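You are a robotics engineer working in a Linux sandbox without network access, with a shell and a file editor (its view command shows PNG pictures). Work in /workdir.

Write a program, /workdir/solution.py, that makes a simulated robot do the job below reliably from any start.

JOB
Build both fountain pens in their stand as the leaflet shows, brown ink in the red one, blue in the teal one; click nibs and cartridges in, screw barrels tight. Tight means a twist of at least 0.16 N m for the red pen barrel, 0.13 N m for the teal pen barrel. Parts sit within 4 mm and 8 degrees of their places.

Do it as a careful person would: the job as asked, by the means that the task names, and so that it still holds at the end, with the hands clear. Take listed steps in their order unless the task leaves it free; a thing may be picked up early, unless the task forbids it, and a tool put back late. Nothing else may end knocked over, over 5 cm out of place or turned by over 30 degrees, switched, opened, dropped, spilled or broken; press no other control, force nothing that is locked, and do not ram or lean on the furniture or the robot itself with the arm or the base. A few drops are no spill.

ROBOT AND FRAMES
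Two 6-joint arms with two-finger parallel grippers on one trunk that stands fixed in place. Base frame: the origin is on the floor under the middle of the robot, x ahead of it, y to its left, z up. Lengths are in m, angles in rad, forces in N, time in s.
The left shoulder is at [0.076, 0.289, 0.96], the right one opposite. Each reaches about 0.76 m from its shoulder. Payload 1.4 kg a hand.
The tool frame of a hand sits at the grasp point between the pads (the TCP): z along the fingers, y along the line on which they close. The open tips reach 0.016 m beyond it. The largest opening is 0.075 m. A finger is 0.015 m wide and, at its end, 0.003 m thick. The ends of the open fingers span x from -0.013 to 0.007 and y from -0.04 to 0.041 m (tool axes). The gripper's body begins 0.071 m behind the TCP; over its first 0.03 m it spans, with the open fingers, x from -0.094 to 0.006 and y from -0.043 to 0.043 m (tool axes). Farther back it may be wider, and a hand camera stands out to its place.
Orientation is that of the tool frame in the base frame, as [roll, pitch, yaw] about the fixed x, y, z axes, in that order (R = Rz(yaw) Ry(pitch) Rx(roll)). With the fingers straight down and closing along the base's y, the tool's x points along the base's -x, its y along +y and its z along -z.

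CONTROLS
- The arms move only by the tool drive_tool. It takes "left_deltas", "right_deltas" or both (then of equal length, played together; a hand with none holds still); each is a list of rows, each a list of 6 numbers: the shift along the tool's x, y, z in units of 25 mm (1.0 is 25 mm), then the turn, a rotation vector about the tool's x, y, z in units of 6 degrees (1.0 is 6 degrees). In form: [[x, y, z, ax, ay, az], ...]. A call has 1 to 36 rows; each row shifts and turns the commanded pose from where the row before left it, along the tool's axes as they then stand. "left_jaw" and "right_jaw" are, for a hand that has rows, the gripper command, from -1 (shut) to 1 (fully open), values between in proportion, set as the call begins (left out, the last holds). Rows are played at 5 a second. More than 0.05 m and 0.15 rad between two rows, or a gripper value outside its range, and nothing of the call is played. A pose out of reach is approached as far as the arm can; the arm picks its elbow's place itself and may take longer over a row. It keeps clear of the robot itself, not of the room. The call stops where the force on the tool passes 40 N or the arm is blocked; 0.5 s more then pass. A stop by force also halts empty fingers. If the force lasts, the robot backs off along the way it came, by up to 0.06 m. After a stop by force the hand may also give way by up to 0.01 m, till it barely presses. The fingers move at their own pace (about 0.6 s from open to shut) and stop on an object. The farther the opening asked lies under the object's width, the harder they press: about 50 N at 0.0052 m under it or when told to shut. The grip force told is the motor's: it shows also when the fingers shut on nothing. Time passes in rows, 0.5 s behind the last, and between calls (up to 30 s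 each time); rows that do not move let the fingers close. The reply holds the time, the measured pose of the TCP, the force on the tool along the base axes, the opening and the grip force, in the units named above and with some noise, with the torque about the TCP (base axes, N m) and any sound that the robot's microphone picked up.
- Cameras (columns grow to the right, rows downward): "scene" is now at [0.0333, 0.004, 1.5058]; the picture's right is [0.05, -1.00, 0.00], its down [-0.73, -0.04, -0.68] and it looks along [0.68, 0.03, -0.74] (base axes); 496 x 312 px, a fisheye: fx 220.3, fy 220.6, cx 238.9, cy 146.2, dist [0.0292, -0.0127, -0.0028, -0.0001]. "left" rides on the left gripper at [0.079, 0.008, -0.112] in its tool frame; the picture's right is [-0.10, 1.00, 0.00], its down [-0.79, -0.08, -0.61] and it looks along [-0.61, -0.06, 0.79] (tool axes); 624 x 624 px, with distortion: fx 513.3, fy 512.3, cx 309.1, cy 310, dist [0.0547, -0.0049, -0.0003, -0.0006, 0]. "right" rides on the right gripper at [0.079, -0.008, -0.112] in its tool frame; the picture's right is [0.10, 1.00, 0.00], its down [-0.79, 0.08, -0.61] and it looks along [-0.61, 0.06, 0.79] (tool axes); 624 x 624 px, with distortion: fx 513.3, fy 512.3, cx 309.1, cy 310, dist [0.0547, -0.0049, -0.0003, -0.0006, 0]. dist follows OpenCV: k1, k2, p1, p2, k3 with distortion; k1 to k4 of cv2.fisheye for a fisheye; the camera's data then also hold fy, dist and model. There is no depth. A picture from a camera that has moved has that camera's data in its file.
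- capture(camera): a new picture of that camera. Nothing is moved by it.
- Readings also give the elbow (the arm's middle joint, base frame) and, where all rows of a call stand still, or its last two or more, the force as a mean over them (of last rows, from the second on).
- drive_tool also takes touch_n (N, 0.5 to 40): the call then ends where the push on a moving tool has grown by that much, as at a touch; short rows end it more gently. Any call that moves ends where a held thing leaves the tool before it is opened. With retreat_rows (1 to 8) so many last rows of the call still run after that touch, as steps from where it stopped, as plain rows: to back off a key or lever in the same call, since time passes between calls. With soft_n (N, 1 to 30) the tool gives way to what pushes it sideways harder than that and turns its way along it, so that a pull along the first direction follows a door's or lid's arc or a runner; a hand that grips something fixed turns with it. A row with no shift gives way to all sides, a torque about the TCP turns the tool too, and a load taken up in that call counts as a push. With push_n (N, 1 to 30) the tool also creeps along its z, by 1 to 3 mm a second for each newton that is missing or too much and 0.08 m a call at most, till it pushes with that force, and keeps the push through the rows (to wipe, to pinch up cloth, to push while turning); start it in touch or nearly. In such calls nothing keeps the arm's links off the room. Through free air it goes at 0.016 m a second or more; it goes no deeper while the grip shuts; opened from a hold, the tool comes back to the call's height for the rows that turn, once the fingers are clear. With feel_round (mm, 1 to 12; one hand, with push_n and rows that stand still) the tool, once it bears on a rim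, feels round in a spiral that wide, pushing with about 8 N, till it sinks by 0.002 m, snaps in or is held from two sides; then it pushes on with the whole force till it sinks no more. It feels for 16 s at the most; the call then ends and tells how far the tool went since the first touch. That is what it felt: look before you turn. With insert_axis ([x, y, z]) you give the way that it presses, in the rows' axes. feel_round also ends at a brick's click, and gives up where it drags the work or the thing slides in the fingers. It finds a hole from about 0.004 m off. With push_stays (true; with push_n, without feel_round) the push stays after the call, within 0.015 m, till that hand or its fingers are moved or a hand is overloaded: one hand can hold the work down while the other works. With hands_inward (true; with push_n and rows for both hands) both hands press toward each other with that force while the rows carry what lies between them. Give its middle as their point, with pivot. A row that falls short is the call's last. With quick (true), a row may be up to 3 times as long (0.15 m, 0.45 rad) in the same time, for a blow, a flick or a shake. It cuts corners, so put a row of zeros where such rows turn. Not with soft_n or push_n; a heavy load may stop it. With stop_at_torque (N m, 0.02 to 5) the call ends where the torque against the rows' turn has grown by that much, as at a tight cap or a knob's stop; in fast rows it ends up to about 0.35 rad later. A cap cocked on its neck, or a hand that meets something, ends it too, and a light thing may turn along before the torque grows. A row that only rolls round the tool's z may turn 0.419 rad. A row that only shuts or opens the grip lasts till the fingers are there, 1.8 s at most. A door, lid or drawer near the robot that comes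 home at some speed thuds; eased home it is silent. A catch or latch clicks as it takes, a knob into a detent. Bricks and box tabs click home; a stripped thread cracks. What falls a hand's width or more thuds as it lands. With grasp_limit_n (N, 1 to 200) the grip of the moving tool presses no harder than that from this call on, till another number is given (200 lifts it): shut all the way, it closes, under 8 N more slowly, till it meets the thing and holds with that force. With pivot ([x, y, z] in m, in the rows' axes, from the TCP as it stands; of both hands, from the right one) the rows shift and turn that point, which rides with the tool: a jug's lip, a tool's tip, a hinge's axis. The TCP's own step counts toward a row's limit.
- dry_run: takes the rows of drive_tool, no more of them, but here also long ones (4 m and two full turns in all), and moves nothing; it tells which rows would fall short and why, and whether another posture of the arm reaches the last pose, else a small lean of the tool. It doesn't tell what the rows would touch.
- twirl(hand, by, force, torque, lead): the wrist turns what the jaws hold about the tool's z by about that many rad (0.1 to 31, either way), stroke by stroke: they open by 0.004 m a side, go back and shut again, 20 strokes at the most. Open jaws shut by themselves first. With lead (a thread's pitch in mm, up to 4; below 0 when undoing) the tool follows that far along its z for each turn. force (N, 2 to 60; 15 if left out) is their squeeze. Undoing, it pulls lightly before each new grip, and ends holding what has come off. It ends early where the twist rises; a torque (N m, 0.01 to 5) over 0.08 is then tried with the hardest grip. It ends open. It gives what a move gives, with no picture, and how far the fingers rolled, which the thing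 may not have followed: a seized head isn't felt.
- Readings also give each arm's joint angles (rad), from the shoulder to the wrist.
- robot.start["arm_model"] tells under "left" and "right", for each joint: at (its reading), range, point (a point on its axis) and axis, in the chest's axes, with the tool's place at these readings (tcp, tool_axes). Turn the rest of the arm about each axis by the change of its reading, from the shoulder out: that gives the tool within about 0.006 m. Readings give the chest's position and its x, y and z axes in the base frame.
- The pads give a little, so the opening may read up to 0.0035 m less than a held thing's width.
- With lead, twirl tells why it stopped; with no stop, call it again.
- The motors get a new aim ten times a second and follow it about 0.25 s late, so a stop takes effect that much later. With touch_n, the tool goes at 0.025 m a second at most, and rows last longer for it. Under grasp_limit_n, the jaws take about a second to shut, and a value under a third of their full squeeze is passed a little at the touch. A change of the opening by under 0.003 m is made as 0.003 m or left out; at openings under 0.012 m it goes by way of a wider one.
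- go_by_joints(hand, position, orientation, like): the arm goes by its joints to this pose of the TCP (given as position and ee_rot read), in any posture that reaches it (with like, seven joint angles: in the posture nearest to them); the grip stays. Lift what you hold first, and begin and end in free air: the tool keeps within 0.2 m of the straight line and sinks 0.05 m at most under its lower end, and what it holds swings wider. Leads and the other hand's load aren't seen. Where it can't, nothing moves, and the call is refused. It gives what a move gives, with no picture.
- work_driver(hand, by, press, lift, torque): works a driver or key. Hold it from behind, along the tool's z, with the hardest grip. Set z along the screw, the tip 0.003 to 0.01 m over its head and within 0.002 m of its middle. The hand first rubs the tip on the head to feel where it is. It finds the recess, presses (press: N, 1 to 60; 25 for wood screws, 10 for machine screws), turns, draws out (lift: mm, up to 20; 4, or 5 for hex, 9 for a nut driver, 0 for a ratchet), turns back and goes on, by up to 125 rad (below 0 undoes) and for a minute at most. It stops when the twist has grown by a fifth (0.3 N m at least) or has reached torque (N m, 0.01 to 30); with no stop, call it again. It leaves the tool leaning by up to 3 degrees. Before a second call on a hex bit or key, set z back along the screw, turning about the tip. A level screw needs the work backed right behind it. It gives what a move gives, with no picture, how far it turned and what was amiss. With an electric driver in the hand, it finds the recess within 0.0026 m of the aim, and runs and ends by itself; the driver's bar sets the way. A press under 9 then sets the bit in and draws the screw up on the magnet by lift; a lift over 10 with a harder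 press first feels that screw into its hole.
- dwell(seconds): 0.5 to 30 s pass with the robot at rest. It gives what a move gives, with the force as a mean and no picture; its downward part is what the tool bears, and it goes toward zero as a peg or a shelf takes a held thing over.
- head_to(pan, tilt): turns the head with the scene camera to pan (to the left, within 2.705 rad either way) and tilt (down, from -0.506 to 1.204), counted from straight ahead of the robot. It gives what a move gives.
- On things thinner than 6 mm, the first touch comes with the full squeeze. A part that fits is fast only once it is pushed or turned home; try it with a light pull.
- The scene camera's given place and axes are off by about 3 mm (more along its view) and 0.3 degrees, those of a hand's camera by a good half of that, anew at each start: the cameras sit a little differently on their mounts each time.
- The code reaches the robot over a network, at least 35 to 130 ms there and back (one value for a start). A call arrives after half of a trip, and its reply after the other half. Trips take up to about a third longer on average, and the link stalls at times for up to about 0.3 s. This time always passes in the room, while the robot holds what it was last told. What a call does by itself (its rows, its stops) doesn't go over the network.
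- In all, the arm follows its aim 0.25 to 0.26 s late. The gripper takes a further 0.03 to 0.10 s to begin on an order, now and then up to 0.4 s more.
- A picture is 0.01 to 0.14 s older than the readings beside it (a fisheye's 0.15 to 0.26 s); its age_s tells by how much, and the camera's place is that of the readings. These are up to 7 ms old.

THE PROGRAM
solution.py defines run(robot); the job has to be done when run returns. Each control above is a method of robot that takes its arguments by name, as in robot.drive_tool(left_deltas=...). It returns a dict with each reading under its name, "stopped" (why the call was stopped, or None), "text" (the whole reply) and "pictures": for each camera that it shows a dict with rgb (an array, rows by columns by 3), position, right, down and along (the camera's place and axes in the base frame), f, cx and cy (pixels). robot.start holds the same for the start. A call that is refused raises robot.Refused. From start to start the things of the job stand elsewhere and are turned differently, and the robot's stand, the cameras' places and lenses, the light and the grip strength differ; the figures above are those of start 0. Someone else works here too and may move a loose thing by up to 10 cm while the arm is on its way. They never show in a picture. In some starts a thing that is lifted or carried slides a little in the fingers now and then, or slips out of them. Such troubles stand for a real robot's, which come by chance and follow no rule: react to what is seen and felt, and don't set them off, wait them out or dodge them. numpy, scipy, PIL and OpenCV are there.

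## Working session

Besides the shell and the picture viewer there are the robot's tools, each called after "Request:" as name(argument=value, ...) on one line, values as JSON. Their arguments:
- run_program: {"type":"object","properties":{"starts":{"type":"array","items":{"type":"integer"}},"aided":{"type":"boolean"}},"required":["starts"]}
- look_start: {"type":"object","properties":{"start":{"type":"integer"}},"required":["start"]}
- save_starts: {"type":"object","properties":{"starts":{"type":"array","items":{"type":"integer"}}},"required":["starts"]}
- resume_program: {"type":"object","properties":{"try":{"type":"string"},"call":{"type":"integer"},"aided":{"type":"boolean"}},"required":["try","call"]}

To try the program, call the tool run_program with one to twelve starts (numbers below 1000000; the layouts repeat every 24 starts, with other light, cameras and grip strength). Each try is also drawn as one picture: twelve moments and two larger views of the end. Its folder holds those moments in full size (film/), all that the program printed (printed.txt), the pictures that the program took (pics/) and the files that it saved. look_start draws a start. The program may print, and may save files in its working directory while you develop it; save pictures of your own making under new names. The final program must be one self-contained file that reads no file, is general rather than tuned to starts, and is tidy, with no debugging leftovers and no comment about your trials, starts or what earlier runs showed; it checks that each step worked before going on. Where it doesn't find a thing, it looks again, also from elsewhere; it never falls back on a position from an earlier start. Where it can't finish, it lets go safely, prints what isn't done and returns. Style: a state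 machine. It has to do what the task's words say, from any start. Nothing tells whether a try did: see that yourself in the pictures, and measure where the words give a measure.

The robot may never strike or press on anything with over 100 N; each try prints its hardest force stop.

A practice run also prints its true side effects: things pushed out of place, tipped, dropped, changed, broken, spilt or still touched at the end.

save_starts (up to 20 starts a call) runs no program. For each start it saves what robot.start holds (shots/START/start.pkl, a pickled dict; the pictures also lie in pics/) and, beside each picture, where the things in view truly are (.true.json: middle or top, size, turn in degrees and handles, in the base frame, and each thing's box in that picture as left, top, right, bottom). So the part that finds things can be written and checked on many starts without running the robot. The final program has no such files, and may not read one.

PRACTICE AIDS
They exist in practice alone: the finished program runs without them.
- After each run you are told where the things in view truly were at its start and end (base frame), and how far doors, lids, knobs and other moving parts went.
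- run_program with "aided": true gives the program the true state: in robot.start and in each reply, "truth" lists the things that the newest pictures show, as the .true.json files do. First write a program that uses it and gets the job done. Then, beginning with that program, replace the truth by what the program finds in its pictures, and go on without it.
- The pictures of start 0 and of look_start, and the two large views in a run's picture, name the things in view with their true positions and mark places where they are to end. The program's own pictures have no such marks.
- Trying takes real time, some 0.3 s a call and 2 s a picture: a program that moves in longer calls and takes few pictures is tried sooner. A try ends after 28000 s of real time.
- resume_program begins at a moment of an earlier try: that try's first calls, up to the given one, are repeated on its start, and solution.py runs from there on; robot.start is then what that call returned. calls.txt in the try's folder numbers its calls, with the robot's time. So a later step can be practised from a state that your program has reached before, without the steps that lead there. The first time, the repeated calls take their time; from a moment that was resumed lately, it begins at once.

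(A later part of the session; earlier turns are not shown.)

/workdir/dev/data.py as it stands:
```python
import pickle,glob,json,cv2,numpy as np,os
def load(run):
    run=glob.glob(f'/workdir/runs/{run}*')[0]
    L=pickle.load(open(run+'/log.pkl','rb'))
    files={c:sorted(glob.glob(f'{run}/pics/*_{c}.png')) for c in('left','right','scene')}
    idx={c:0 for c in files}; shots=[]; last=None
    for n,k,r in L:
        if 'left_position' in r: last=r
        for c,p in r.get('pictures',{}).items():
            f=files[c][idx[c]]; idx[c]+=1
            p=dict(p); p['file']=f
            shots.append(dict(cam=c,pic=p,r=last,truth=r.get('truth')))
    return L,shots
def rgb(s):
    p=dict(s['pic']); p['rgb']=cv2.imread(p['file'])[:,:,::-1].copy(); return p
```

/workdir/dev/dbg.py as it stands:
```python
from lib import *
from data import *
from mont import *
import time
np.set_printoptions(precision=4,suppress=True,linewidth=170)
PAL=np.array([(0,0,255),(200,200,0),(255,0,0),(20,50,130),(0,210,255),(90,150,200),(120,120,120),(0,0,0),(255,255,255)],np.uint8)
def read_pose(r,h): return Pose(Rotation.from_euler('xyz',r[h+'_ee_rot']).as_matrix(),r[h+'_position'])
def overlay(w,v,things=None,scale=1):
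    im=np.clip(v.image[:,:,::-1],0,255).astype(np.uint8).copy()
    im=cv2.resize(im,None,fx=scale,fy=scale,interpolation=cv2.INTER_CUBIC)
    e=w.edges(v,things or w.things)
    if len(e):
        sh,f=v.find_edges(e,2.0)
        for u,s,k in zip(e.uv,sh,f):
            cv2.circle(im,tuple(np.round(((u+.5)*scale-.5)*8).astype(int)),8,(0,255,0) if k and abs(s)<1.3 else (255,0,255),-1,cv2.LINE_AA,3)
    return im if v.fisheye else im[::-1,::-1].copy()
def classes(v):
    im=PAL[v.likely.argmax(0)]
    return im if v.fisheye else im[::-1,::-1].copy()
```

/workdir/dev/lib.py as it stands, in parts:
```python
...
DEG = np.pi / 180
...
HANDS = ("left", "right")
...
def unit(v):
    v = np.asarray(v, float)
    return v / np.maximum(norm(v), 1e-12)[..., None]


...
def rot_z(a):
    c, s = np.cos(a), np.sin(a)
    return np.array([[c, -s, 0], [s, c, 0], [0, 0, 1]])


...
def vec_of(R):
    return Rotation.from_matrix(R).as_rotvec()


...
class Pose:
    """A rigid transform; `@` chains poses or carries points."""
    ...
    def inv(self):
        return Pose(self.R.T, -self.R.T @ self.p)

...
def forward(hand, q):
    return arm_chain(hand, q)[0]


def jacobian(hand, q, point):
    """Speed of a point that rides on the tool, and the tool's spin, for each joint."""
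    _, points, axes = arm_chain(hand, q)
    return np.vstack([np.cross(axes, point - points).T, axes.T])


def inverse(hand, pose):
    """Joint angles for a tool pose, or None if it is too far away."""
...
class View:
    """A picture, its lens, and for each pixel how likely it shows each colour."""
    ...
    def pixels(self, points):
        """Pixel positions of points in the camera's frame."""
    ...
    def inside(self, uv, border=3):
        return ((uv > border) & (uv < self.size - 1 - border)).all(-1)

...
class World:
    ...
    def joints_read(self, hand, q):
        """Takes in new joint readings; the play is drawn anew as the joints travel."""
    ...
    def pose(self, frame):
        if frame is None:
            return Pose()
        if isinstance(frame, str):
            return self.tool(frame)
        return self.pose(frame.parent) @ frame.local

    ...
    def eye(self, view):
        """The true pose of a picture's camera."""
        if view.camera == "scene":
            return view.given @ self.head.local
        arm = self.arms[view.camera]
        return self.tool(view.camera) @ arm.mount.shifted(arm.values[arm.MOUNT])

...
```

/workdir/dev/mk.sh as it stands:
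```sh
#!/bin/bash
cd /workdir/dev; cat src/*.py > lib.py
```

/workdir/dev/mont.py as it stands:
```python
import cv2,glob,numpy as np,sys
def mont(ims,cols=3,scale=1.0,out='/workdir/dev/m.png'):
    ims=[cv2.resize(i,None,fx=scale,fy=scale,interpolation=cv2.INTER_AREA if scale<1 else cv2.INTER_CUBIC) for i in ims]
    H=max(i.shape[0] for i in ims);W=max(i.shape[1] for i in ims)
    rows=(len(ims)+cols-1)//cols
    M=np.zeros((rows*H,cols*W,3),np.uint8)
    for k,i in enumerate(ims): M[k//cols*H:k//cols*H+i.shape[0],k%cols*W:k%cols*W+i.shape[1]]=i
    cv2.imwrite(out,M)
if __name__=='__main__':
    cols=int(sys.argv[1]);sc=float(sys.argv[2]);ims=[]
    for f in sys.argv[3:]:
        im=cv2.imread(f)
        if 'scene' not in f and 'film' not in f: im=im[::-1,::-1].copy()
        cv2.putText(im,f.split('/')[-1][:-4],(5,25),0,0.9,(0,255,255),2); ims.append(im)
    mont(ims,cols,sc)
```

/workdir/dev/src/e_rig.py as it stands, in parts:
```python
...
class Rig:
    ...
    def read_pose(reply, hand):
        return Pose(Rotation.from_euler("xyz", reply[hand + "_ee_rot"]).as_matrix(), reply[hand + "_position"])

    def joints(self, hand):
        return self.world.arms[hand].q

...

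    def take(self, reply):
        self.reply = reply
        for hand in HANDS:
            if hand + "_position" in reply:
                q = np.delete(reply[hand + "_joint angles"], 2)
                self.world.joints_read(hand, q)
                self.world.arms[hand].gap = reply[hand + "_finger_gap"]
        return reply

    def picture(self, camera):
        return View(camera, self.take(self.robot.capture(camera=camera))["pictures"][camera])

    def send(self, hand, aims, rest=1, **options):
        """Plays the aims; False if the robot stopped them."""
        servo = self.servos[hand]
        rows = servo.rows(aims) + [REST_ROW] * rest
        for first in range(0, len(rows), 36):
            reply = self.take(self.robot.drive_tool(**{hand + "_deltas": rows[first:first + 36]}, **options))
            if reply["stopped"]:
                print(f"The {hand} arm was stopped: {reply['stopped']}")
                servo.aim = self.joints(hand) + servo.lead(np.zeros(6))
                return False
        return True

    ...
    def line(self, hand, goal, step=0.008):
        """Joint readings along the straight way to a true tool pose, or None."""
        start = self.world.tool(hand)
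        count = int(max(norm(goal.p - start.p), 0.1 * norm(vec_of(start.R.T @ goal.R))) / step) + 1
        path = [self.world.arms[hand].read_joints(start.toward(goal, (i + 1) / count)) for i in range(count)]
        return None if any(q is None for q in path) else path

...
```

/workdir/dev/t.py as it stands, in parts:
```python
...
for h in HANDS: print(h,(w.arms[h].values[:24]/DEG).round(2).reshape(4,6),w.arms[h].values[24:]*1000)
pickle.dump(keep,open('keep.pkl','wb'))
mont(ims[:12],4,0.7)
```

```bash
cd /workdir/dev; python3 - <<'E'
import re
s=open('src/e_rig.py').read()
old=s[s.index("    def take(self, reply):"):s.index("    def send(self")]
new='''    def take(self, reply):
        self.reply = reply
        for hand in HANDS:
            self.take_joints(hand, np.delete(reply[hand + "_joint angles"], 2), self.read_pose(reply, hand))
            self.world.arms[hand].gap = reply[hand + "_finger_gap"]
        return reply

    def take_joints(self, hand, q, pose):
        """The joint angles are told coarsely; the tool's pose refines them."""
        tool = forward(hand, q)
        weight = np.array([6, 6, 6, 1, 1, 1])
        J = jacobian(hand, q, tool.p) * weight[:, None]
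        left = np.r_[pose.p - tool.p, vec_of(pose.R @ tool.R.T)] * weight
        self.world.joints_read(hand, q + np.linalg.solve(J.T @ J + 0.1 * np.eye(6), J.T @ left))

    def picture(self, camera):
        view = View(camera, self.robot.capture(camera=camera)["pictures"][camera])
        if camera in HANDS:
            self.take_joints(camera, self.joints(camera), view.given @ self.world.arms[camera].mount.inv())
        return view

'''
s=s.replace(old,new)
open('src/e_rig.py','w').write(s)
E
./mk.sh; cat > t2.py <<'E'
from dbg import *
L,S=load('006')
for n,k,r in L:
    if 'left_position' in r:
        for h in HANDS:
            q=np.delete(r[h+'_joint angles'],2); P=read_pose(r,h)
            print(h,((inverse(h,P)-q)*1000).round(2),((forward(h,q).p-P.p)*1000).round(2), end='   ')
        print()
E
python3 t2.py | head -30
```

```text
left [-0.36 -0.05  1.06 -0.03 -0.03 -0.67] [0.29 0.   0.21]   right [ 0.2  -0.43  0.45 -0.56  0.2   0.62] [-0.01 -0.05  0.01]   
left [ 0.76  0.06 -1.26  0.05  0.21  0.22] [-0.33  0.04 -0.25]   right [ 1.   -0.4   0.42 -0.77 -0.77  1.43] [ 0.01 -0.46  0.01]   
left [-0.33  0.54 -0.95  1.28  0.2   0.12] [ 0.11 -0.07 -0.14]   right [ 1.14 -0.21  0.44 -0.07  0.21 -1.22] [-0.01 -0.2   0.04]   
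left [ 0.25  1.12 -1.97  1.72  0.19  0.7 ] [-0.09  0.03 -0.24]   right [ 0.69  1.57 -0.32 -0.08  0.21 -1.67] [-0.2   0.01  0.28]   
left [-0.42 -0.28  0.54 -0.29  0.61 -0.06] [ 0.02 -0.28  0.03]   right [ 0.44  0.83  0.85 -0.51 -1.78 -1.92] [-0.11 -0.3   0.41]   
left [ 0.13  0.18  0.72 -0.83  0.6   0.6 ] [ 0.04 -0.02  0.26]   right [ 0.32  0.45  1.65 -0.93 -1.78 -0.04] [-0.01 -0.39  0.51]   
left [ 0.98  0.62 -0.32 -1.16  0.11  0.25] [-0.27  0.5   0.1 ]   right [ 0.94  0.6   0.07 -0.91 -0.51  0.6 ] [-0.33 -0.23  0.2 ]   
left [-0.02 -0.49  0.94 -1.12  0.14  1.33] [ 0.05 -0.01  0.03]   right [ 0.37  0.01  1.1  -1.34 -0.5   0.02] [-0.13 -0.13  0.3 ]   
left [ 0.07  0.56 -0.19 -0.99  0.26 -0.95] [-0.21  0.03  0.17]   right [ 0.12  1.27  0.27  0.22 -0.49 -0.23] [ 0.02 -0.12  0.33]   
left [ 0.06 -0.62  0.97 -0.62  0.16 -0.23] [ 0.13 -0.04  0.02]   right [-0.01  0.89  1.07 -0.19 -0.49 -0.35] [ 0.12 -0.12  0.43]   
left [-0.7   0.74  0.4   0.08 -0.62  0.93] [ 0.   -0.24  0.46]   right [-0.01  0.89 -0.93 -0.19 -0.49 -0.35] [-0.3   0.04  0.02]   
left [ 0.63  1.38 -1.81  1.76  0.51 -0.68] [0.08 0.17 0.19]   right [-0.13  0.52 -0.14 -0.61 -0.48 -0.48] [-0.2   0.04  0.12]   
left [-0.01 -0.21  1.47  0.03 -1.07 -0.41] [ 0.5  -0.18  0.38]   right [-0.13  0.52 -0.14 -0.61 -0.48 -0.48] [-0.2   0.04  0.12]   
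left [ 0.86  0.36 -0.18  1.6   0.36  1.41] [0.48 0.12 0.21]   right [-0.58  0.29  0.09 -0.62 -0.47 -0.93] [-0.1   0.14  0.12]   
left [ 0.21 -0.33  0.01 -0.9   0.78 -0.96] [-0.25  0.09 -0.2 ]   right [ 0.42  1.29  0.09 -0.62 -0.47  1.07] [-0.23 -0.15  0.34]   
left [ 0.5  -1.03  0.07 -0.82 -1.22 -0.06] [ 0.05  0.48 -0.43]   right [ 0.5   0.47 -0.43 -0.27 -0.48  1.15] [-0.25 -0.17  0.03]   
left [ 0.45 -1.23  1.02 -0.91  0.09  0.43] [ 0.05  0.2  -0.26]   right [ 0.5   0.47 -0.43  1.73 -0.48  1.15] [ 0.2  -0.34 -0.06]   
left [ 1.05  0.8  -1.81  2.22  0.52 -1.5 ] [ 0.28  0.2  -0.15]   right [ 0.17 -0.73  0.64  0.92 -0.81  0.82] [ 0.3  -0.34 -0.06]   
left [-0.64 -0.6   2.77 -1.65 -1.07 -0.66] [ 0.12 -0.29  0.46]   right [-0.16 -0.59  0.5   0.93 -0.81  0.49] [ 0.3  -0.24 -0.06]   
left [ 0.81 -0.78  0.52 -1.14  0.99  1.61] [-0.13  0.17 -0.09]   right [-0.51 -0.86  1.17  0.53 -0.78 -0.87] [ 0.4  -0.12  0.04]   
left [ 0.75 -0.06 -0.5   1.01  0.63  1.74] [ 0.13  0.17 -0.13]   right [-0.28 -0.97  1.29  0.52 -0.8   0.36] [ 0.4  -0.24  0.04]   
left [ 0.4  -1.01  0.75  0.77 -0.34 -1.01] [ 0.31  0.23 -0.09]   right [-0.28 -0.97 -0.71  0.52 -0.8   0.36] [-0.02 -0.08 -0.37]   
left [-0.02  0.03  0.5  -0.02 -0.34  0.58] [0.08 0.11 0.12]   right [ 0.15  0.19  0.89 -0.04  2.09  0.62] [0.18 0.32 0.32]   
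left [-0.31  0.07 -0.5  -0.   -0.69  0.29] [-0.12  0.01 -0.08]   right [-0.71 -0.39 -0.29  1.01  0.56  0.38] [ 0.04  0.39 -0.17]   
left [-0.06  0.83 -1.07  0.81 -0.69  0.55] [-0.11  0.09 -0.07]   right [ 1.28  0.9  -0.54  0.09  1.01  1.5 ] [-0.05 -0.44  0.16]   
left [-0.2  -1.76 -0.38  0.48 -0.44  0.41] [ 0.09  0.08 -0.48]   right [-0.06  0.61  0.94 -1.42  1.17  0.44] [-0.03  0.2   0.48]   
left [ 0.22 -1.34  0.47 -0.68 -1.15 -1.16] [-0.09  0.17 -0.15]   right [-0.1  -1.17  0.16  0.35  0.9   1.31] [-0.06  0.18 -0.48]   
left [ 0.14 -0.48  1.19 -0.26 -1.15 -1.24] [0.13 0.23 0.18]   right [-0.19  0.02 -1.56  1.83 -0.04  1.01] [-0.11 -0.02 -0.33]   
left [-0.07  0.06  0.84  0.55 -1.16 -1.45] [0.24 0.21 0.19]   right [ 1.4   1.95 -1.75  2.32  1.13  1.41] [ 0.53 -0.31  0.51]   
left [ 0.06  0.42  0.48  0.56 -1.15  0.68] [0.14 0.3  0.19]   right [ 0.32  0.79 -0.28  1.38  0.99  0.28] [0.25 0.2  0.38]   
```

```bash
cd /workdir/dev; cat > t3.py <<'E'
from dbg import *
K=pickle.load(open('keep.pkl','rb'))
ims=[]
for f,cam,pic,T,th in K[:]:
    if cam=='scene': continue
    im=cv2.imread(f)[::-1,::-1].copy(); cv2.putText(im,f[-13:-4],(5,25),0,0.9,(0,255,255),2); ims.append(im)
mont(ims[:36],6,0.45)
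print(len(ims))
E
python3 t3.py
```

```text
30
```

View /workdir/dev/m.png

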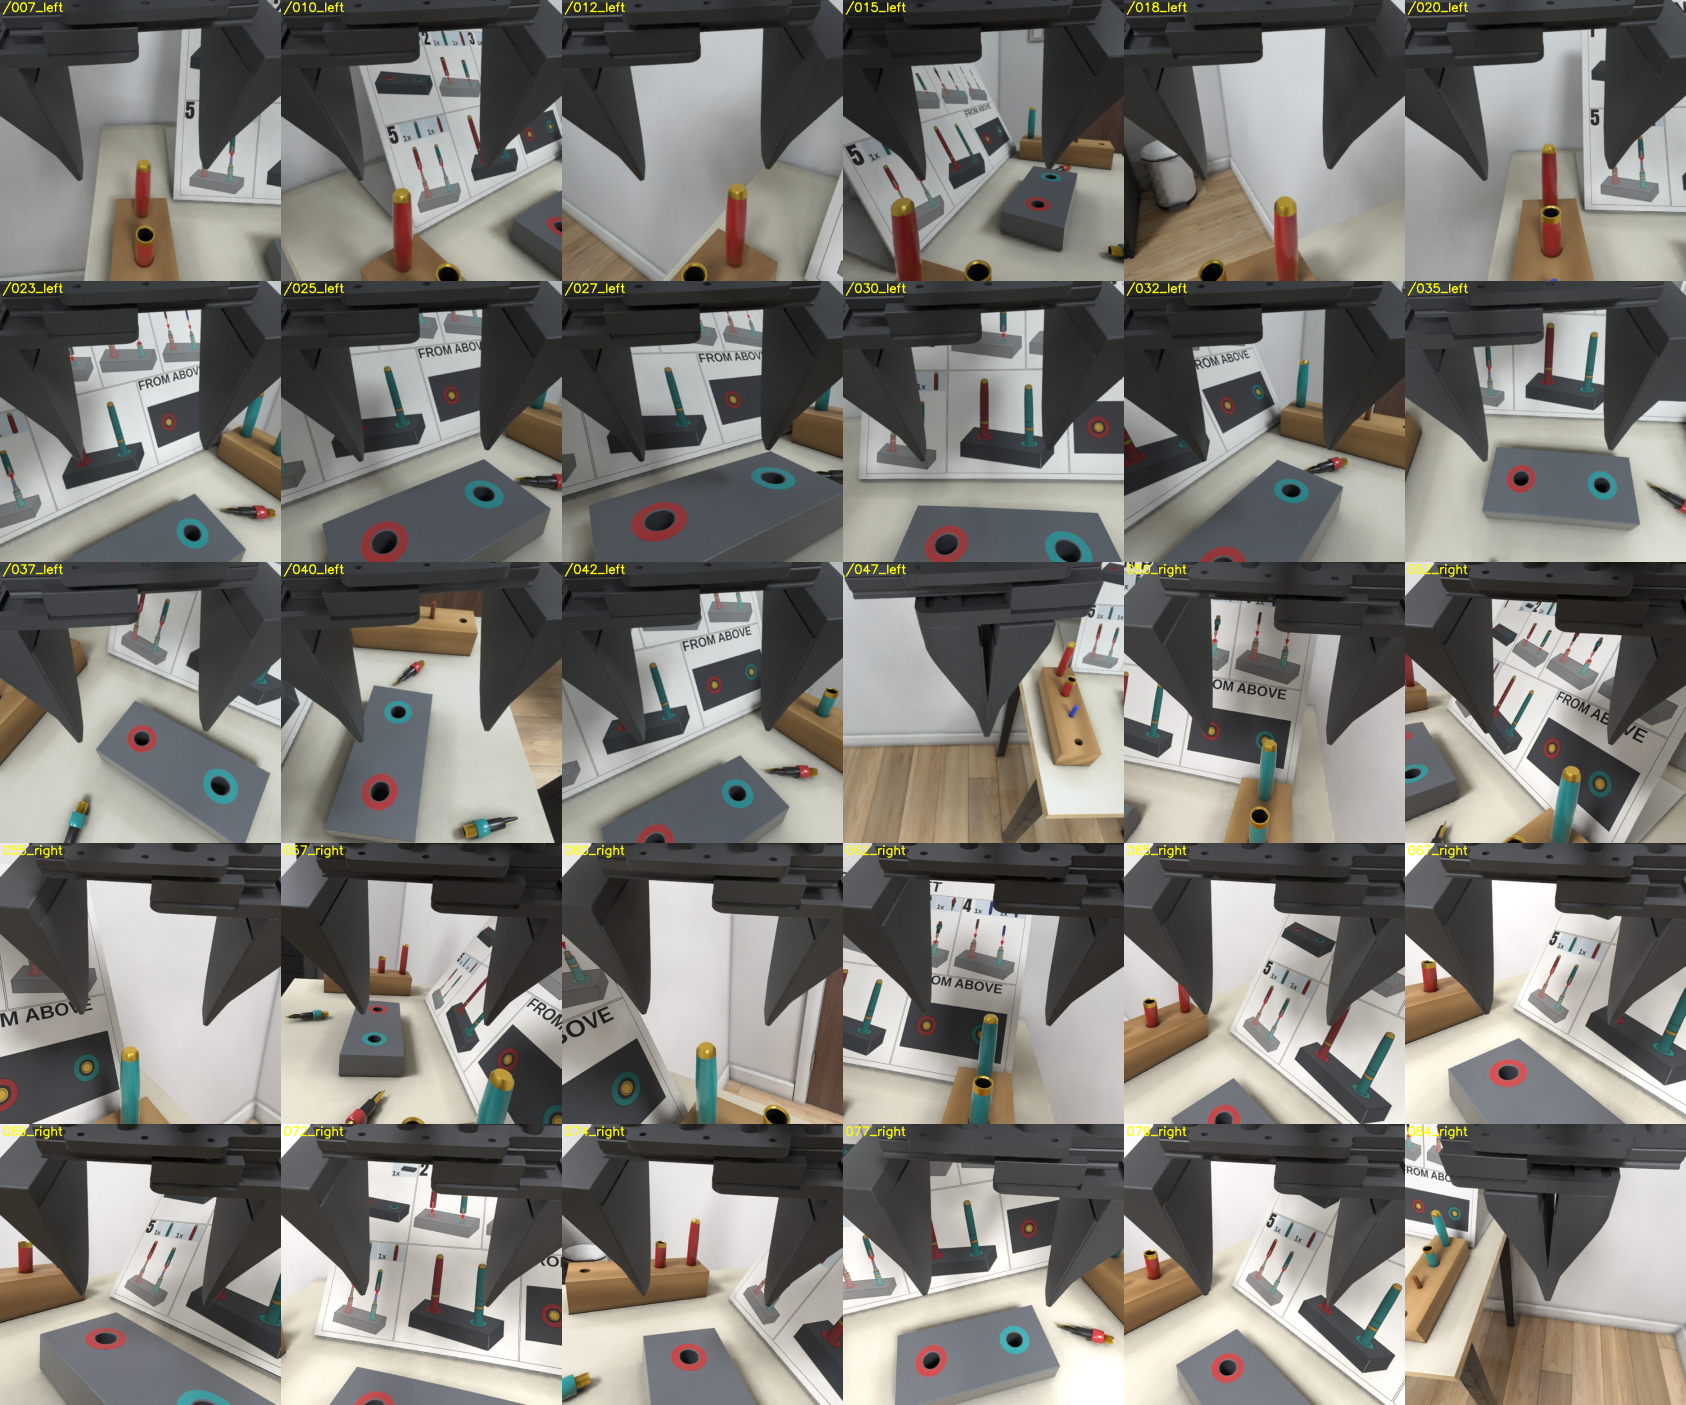

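```bash
cd /workdir/dev; cat > t3.py <<'E'
from dbg import *
K=pickle.load(open('keep.pkl','rb'))
def rect(f,cam,pic,T,origin,ex,ey,w,h,res):
    p=dict(pic); p['rgb']=cv2.imread(f); v=View(cam,p)
    a,b=np.meshgrid((np.arange(int(w/res))+.5)*res,(np.arange(int(h/res))+.5)*res)
    P=origin+a[...,None]*ex+b[...,None]*ey
    Pc=T.inv()@P; uv=v.pixels(Pc); ok=v.inside(uv,0)&(Pc[...,2]>0.02)
    e=T.inv()
    return cv2.remap(p['rgb'],uv.astype(np.float32),None,cv2.INTER_CUBIC)*ok[...,None].astype(np.uint8)
if __name__=='__main__':
    Lf=Pose(rot_z(-6*DEG),[.647,-.041,.74])
    lean=35*DEG; up=Lf.R@[np.sin(lean),0,np.cos(lean)]; right=Lf.R@[0,-1,0]
    foot=Lf@[-.0965,0,0.004]
    ims=[]
    for k in K:
        if any(s in k[0] for s in('scene','010_','030_','042_','062_','072_','052_','015_','065_')):
            im=rect(*k[:4],foot-0.23*right+0.34*up,right,-up,0.46,0.36,0.0008)
            for x in range(0,460,50): cv2.line(im,(int((x+30)/.8),0),(int((x+30)/.8),999),(0,255,0),1)
            for y in range(0,360,50): cv2.line(im,(0,int((340-y)/.8)),(999,int((340-y)/.8)),(0,255,0),1)
            ims.append(im)
    mont(ims,3,1)
E
python3 t3.py
```

```text
(no output)
```

View /workdir/dev/m.png

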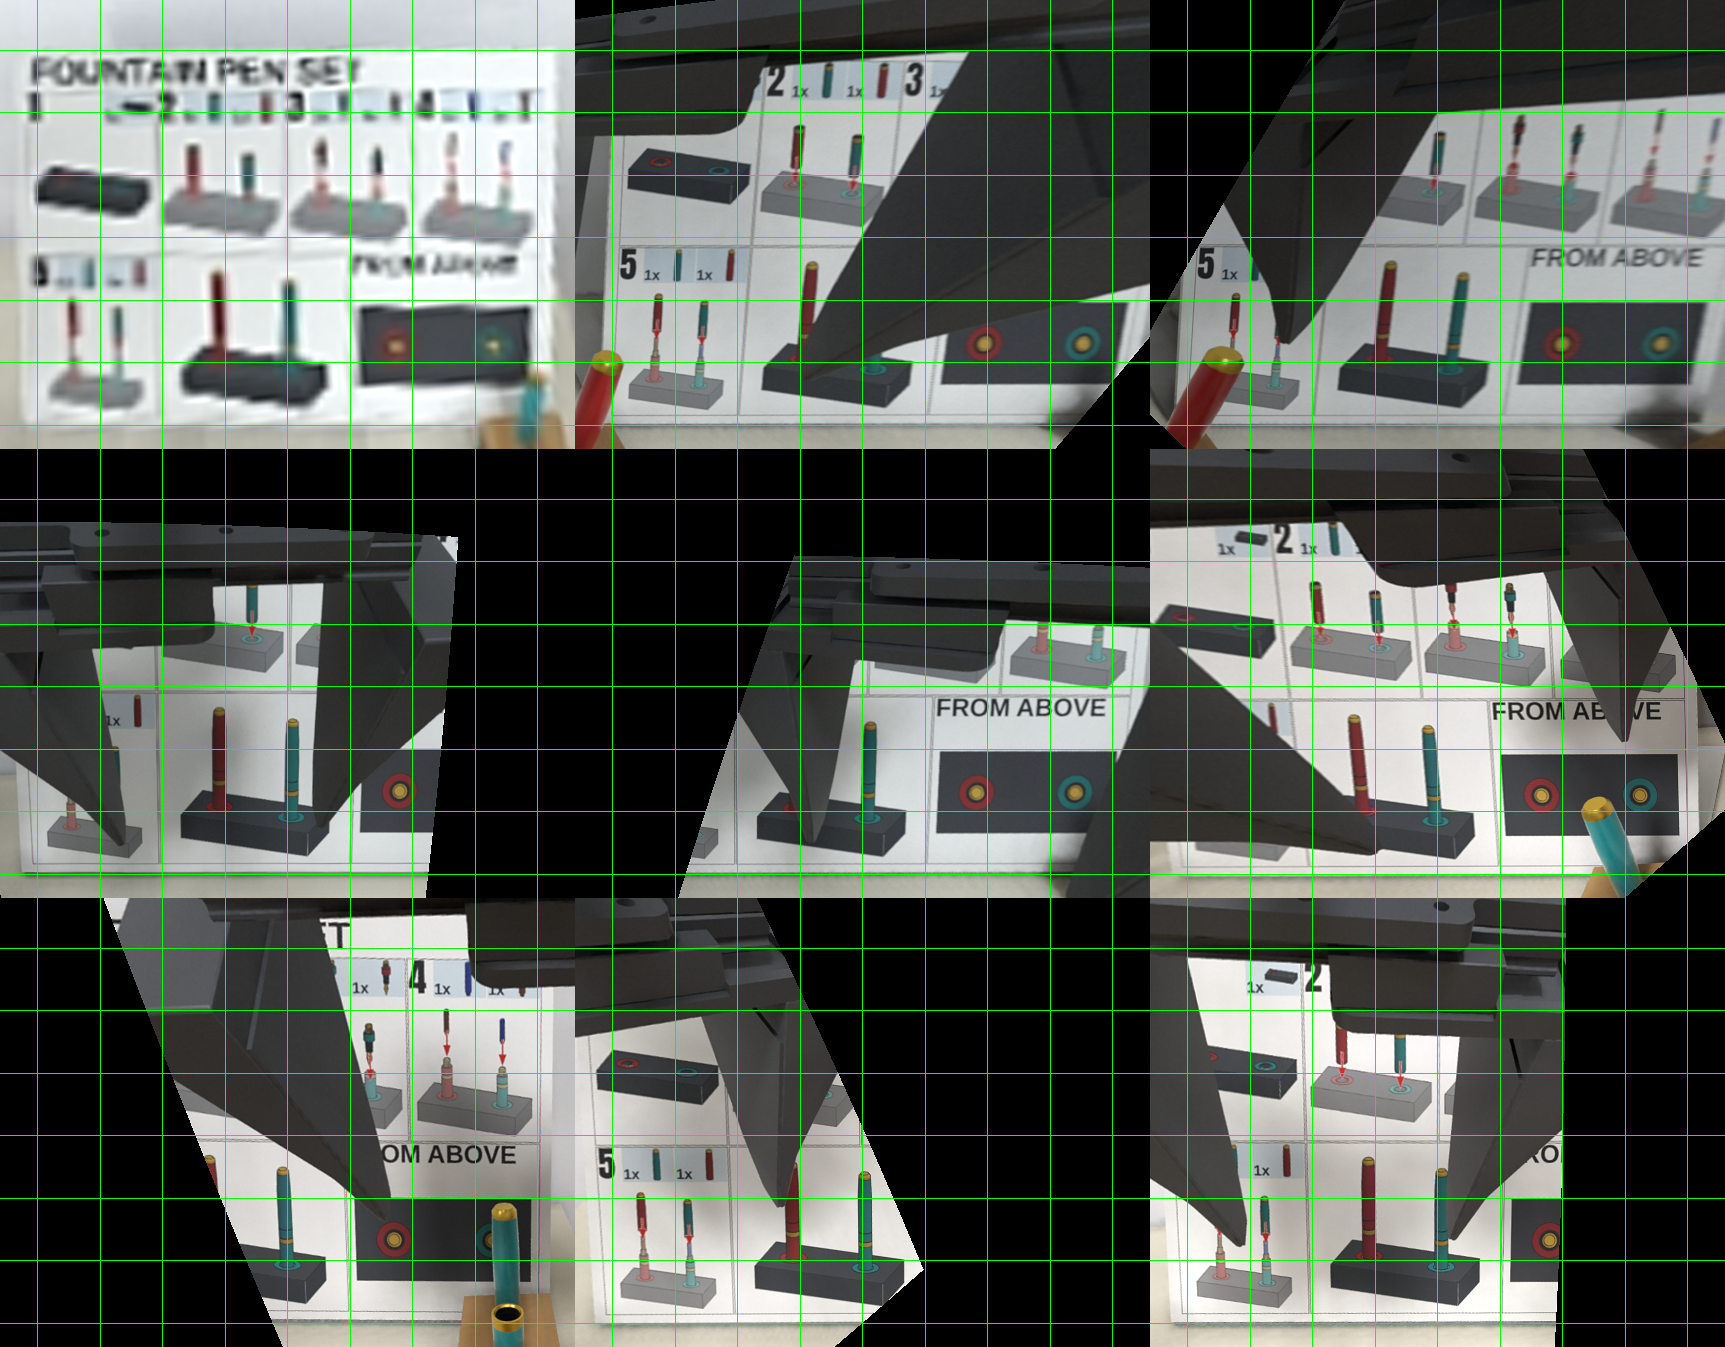

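```bash
cd /workdir/dev; cat > t4.py <<'E'
from t3 import *
ims=[]
def grid(im,res,w,h,x0,y0):
    for x in range(0,int(w*1000)+1,10): cv2.line(im,(int(x/res/1000),0),(int(x/res/1000),12),(0,255,0),1)
    return im
for k in K:
    if any(s in k[0] for s in('023_','042_','040_','077_')):
        d=np.array([np.cos(52*DEG),np.sin(52*DEG),0]); n=np.cross(d,UP)
        c=np.array([.424,-.118,.748])
        ims.append(grid(rect(*k[:4],c-0.045*d-0.02*n,d,n,0.09,0.04,0.0001),0.0001,0.09,0.04,0,0))
    if any(s in k[0] for s in('040_','057_')):
        d=np.array([0.05,1,0]);d=unit(d); n=np.cross(d,UP)
        c=np.array([.352,0.07,.748])
        ims.append(rect(*k[:4],c-0.09*d-0.04*n,d,n,0.18,0.08,0.0002))
mont(ims,2,1)
E
python3 t4.py
```

```text
(no output)
```

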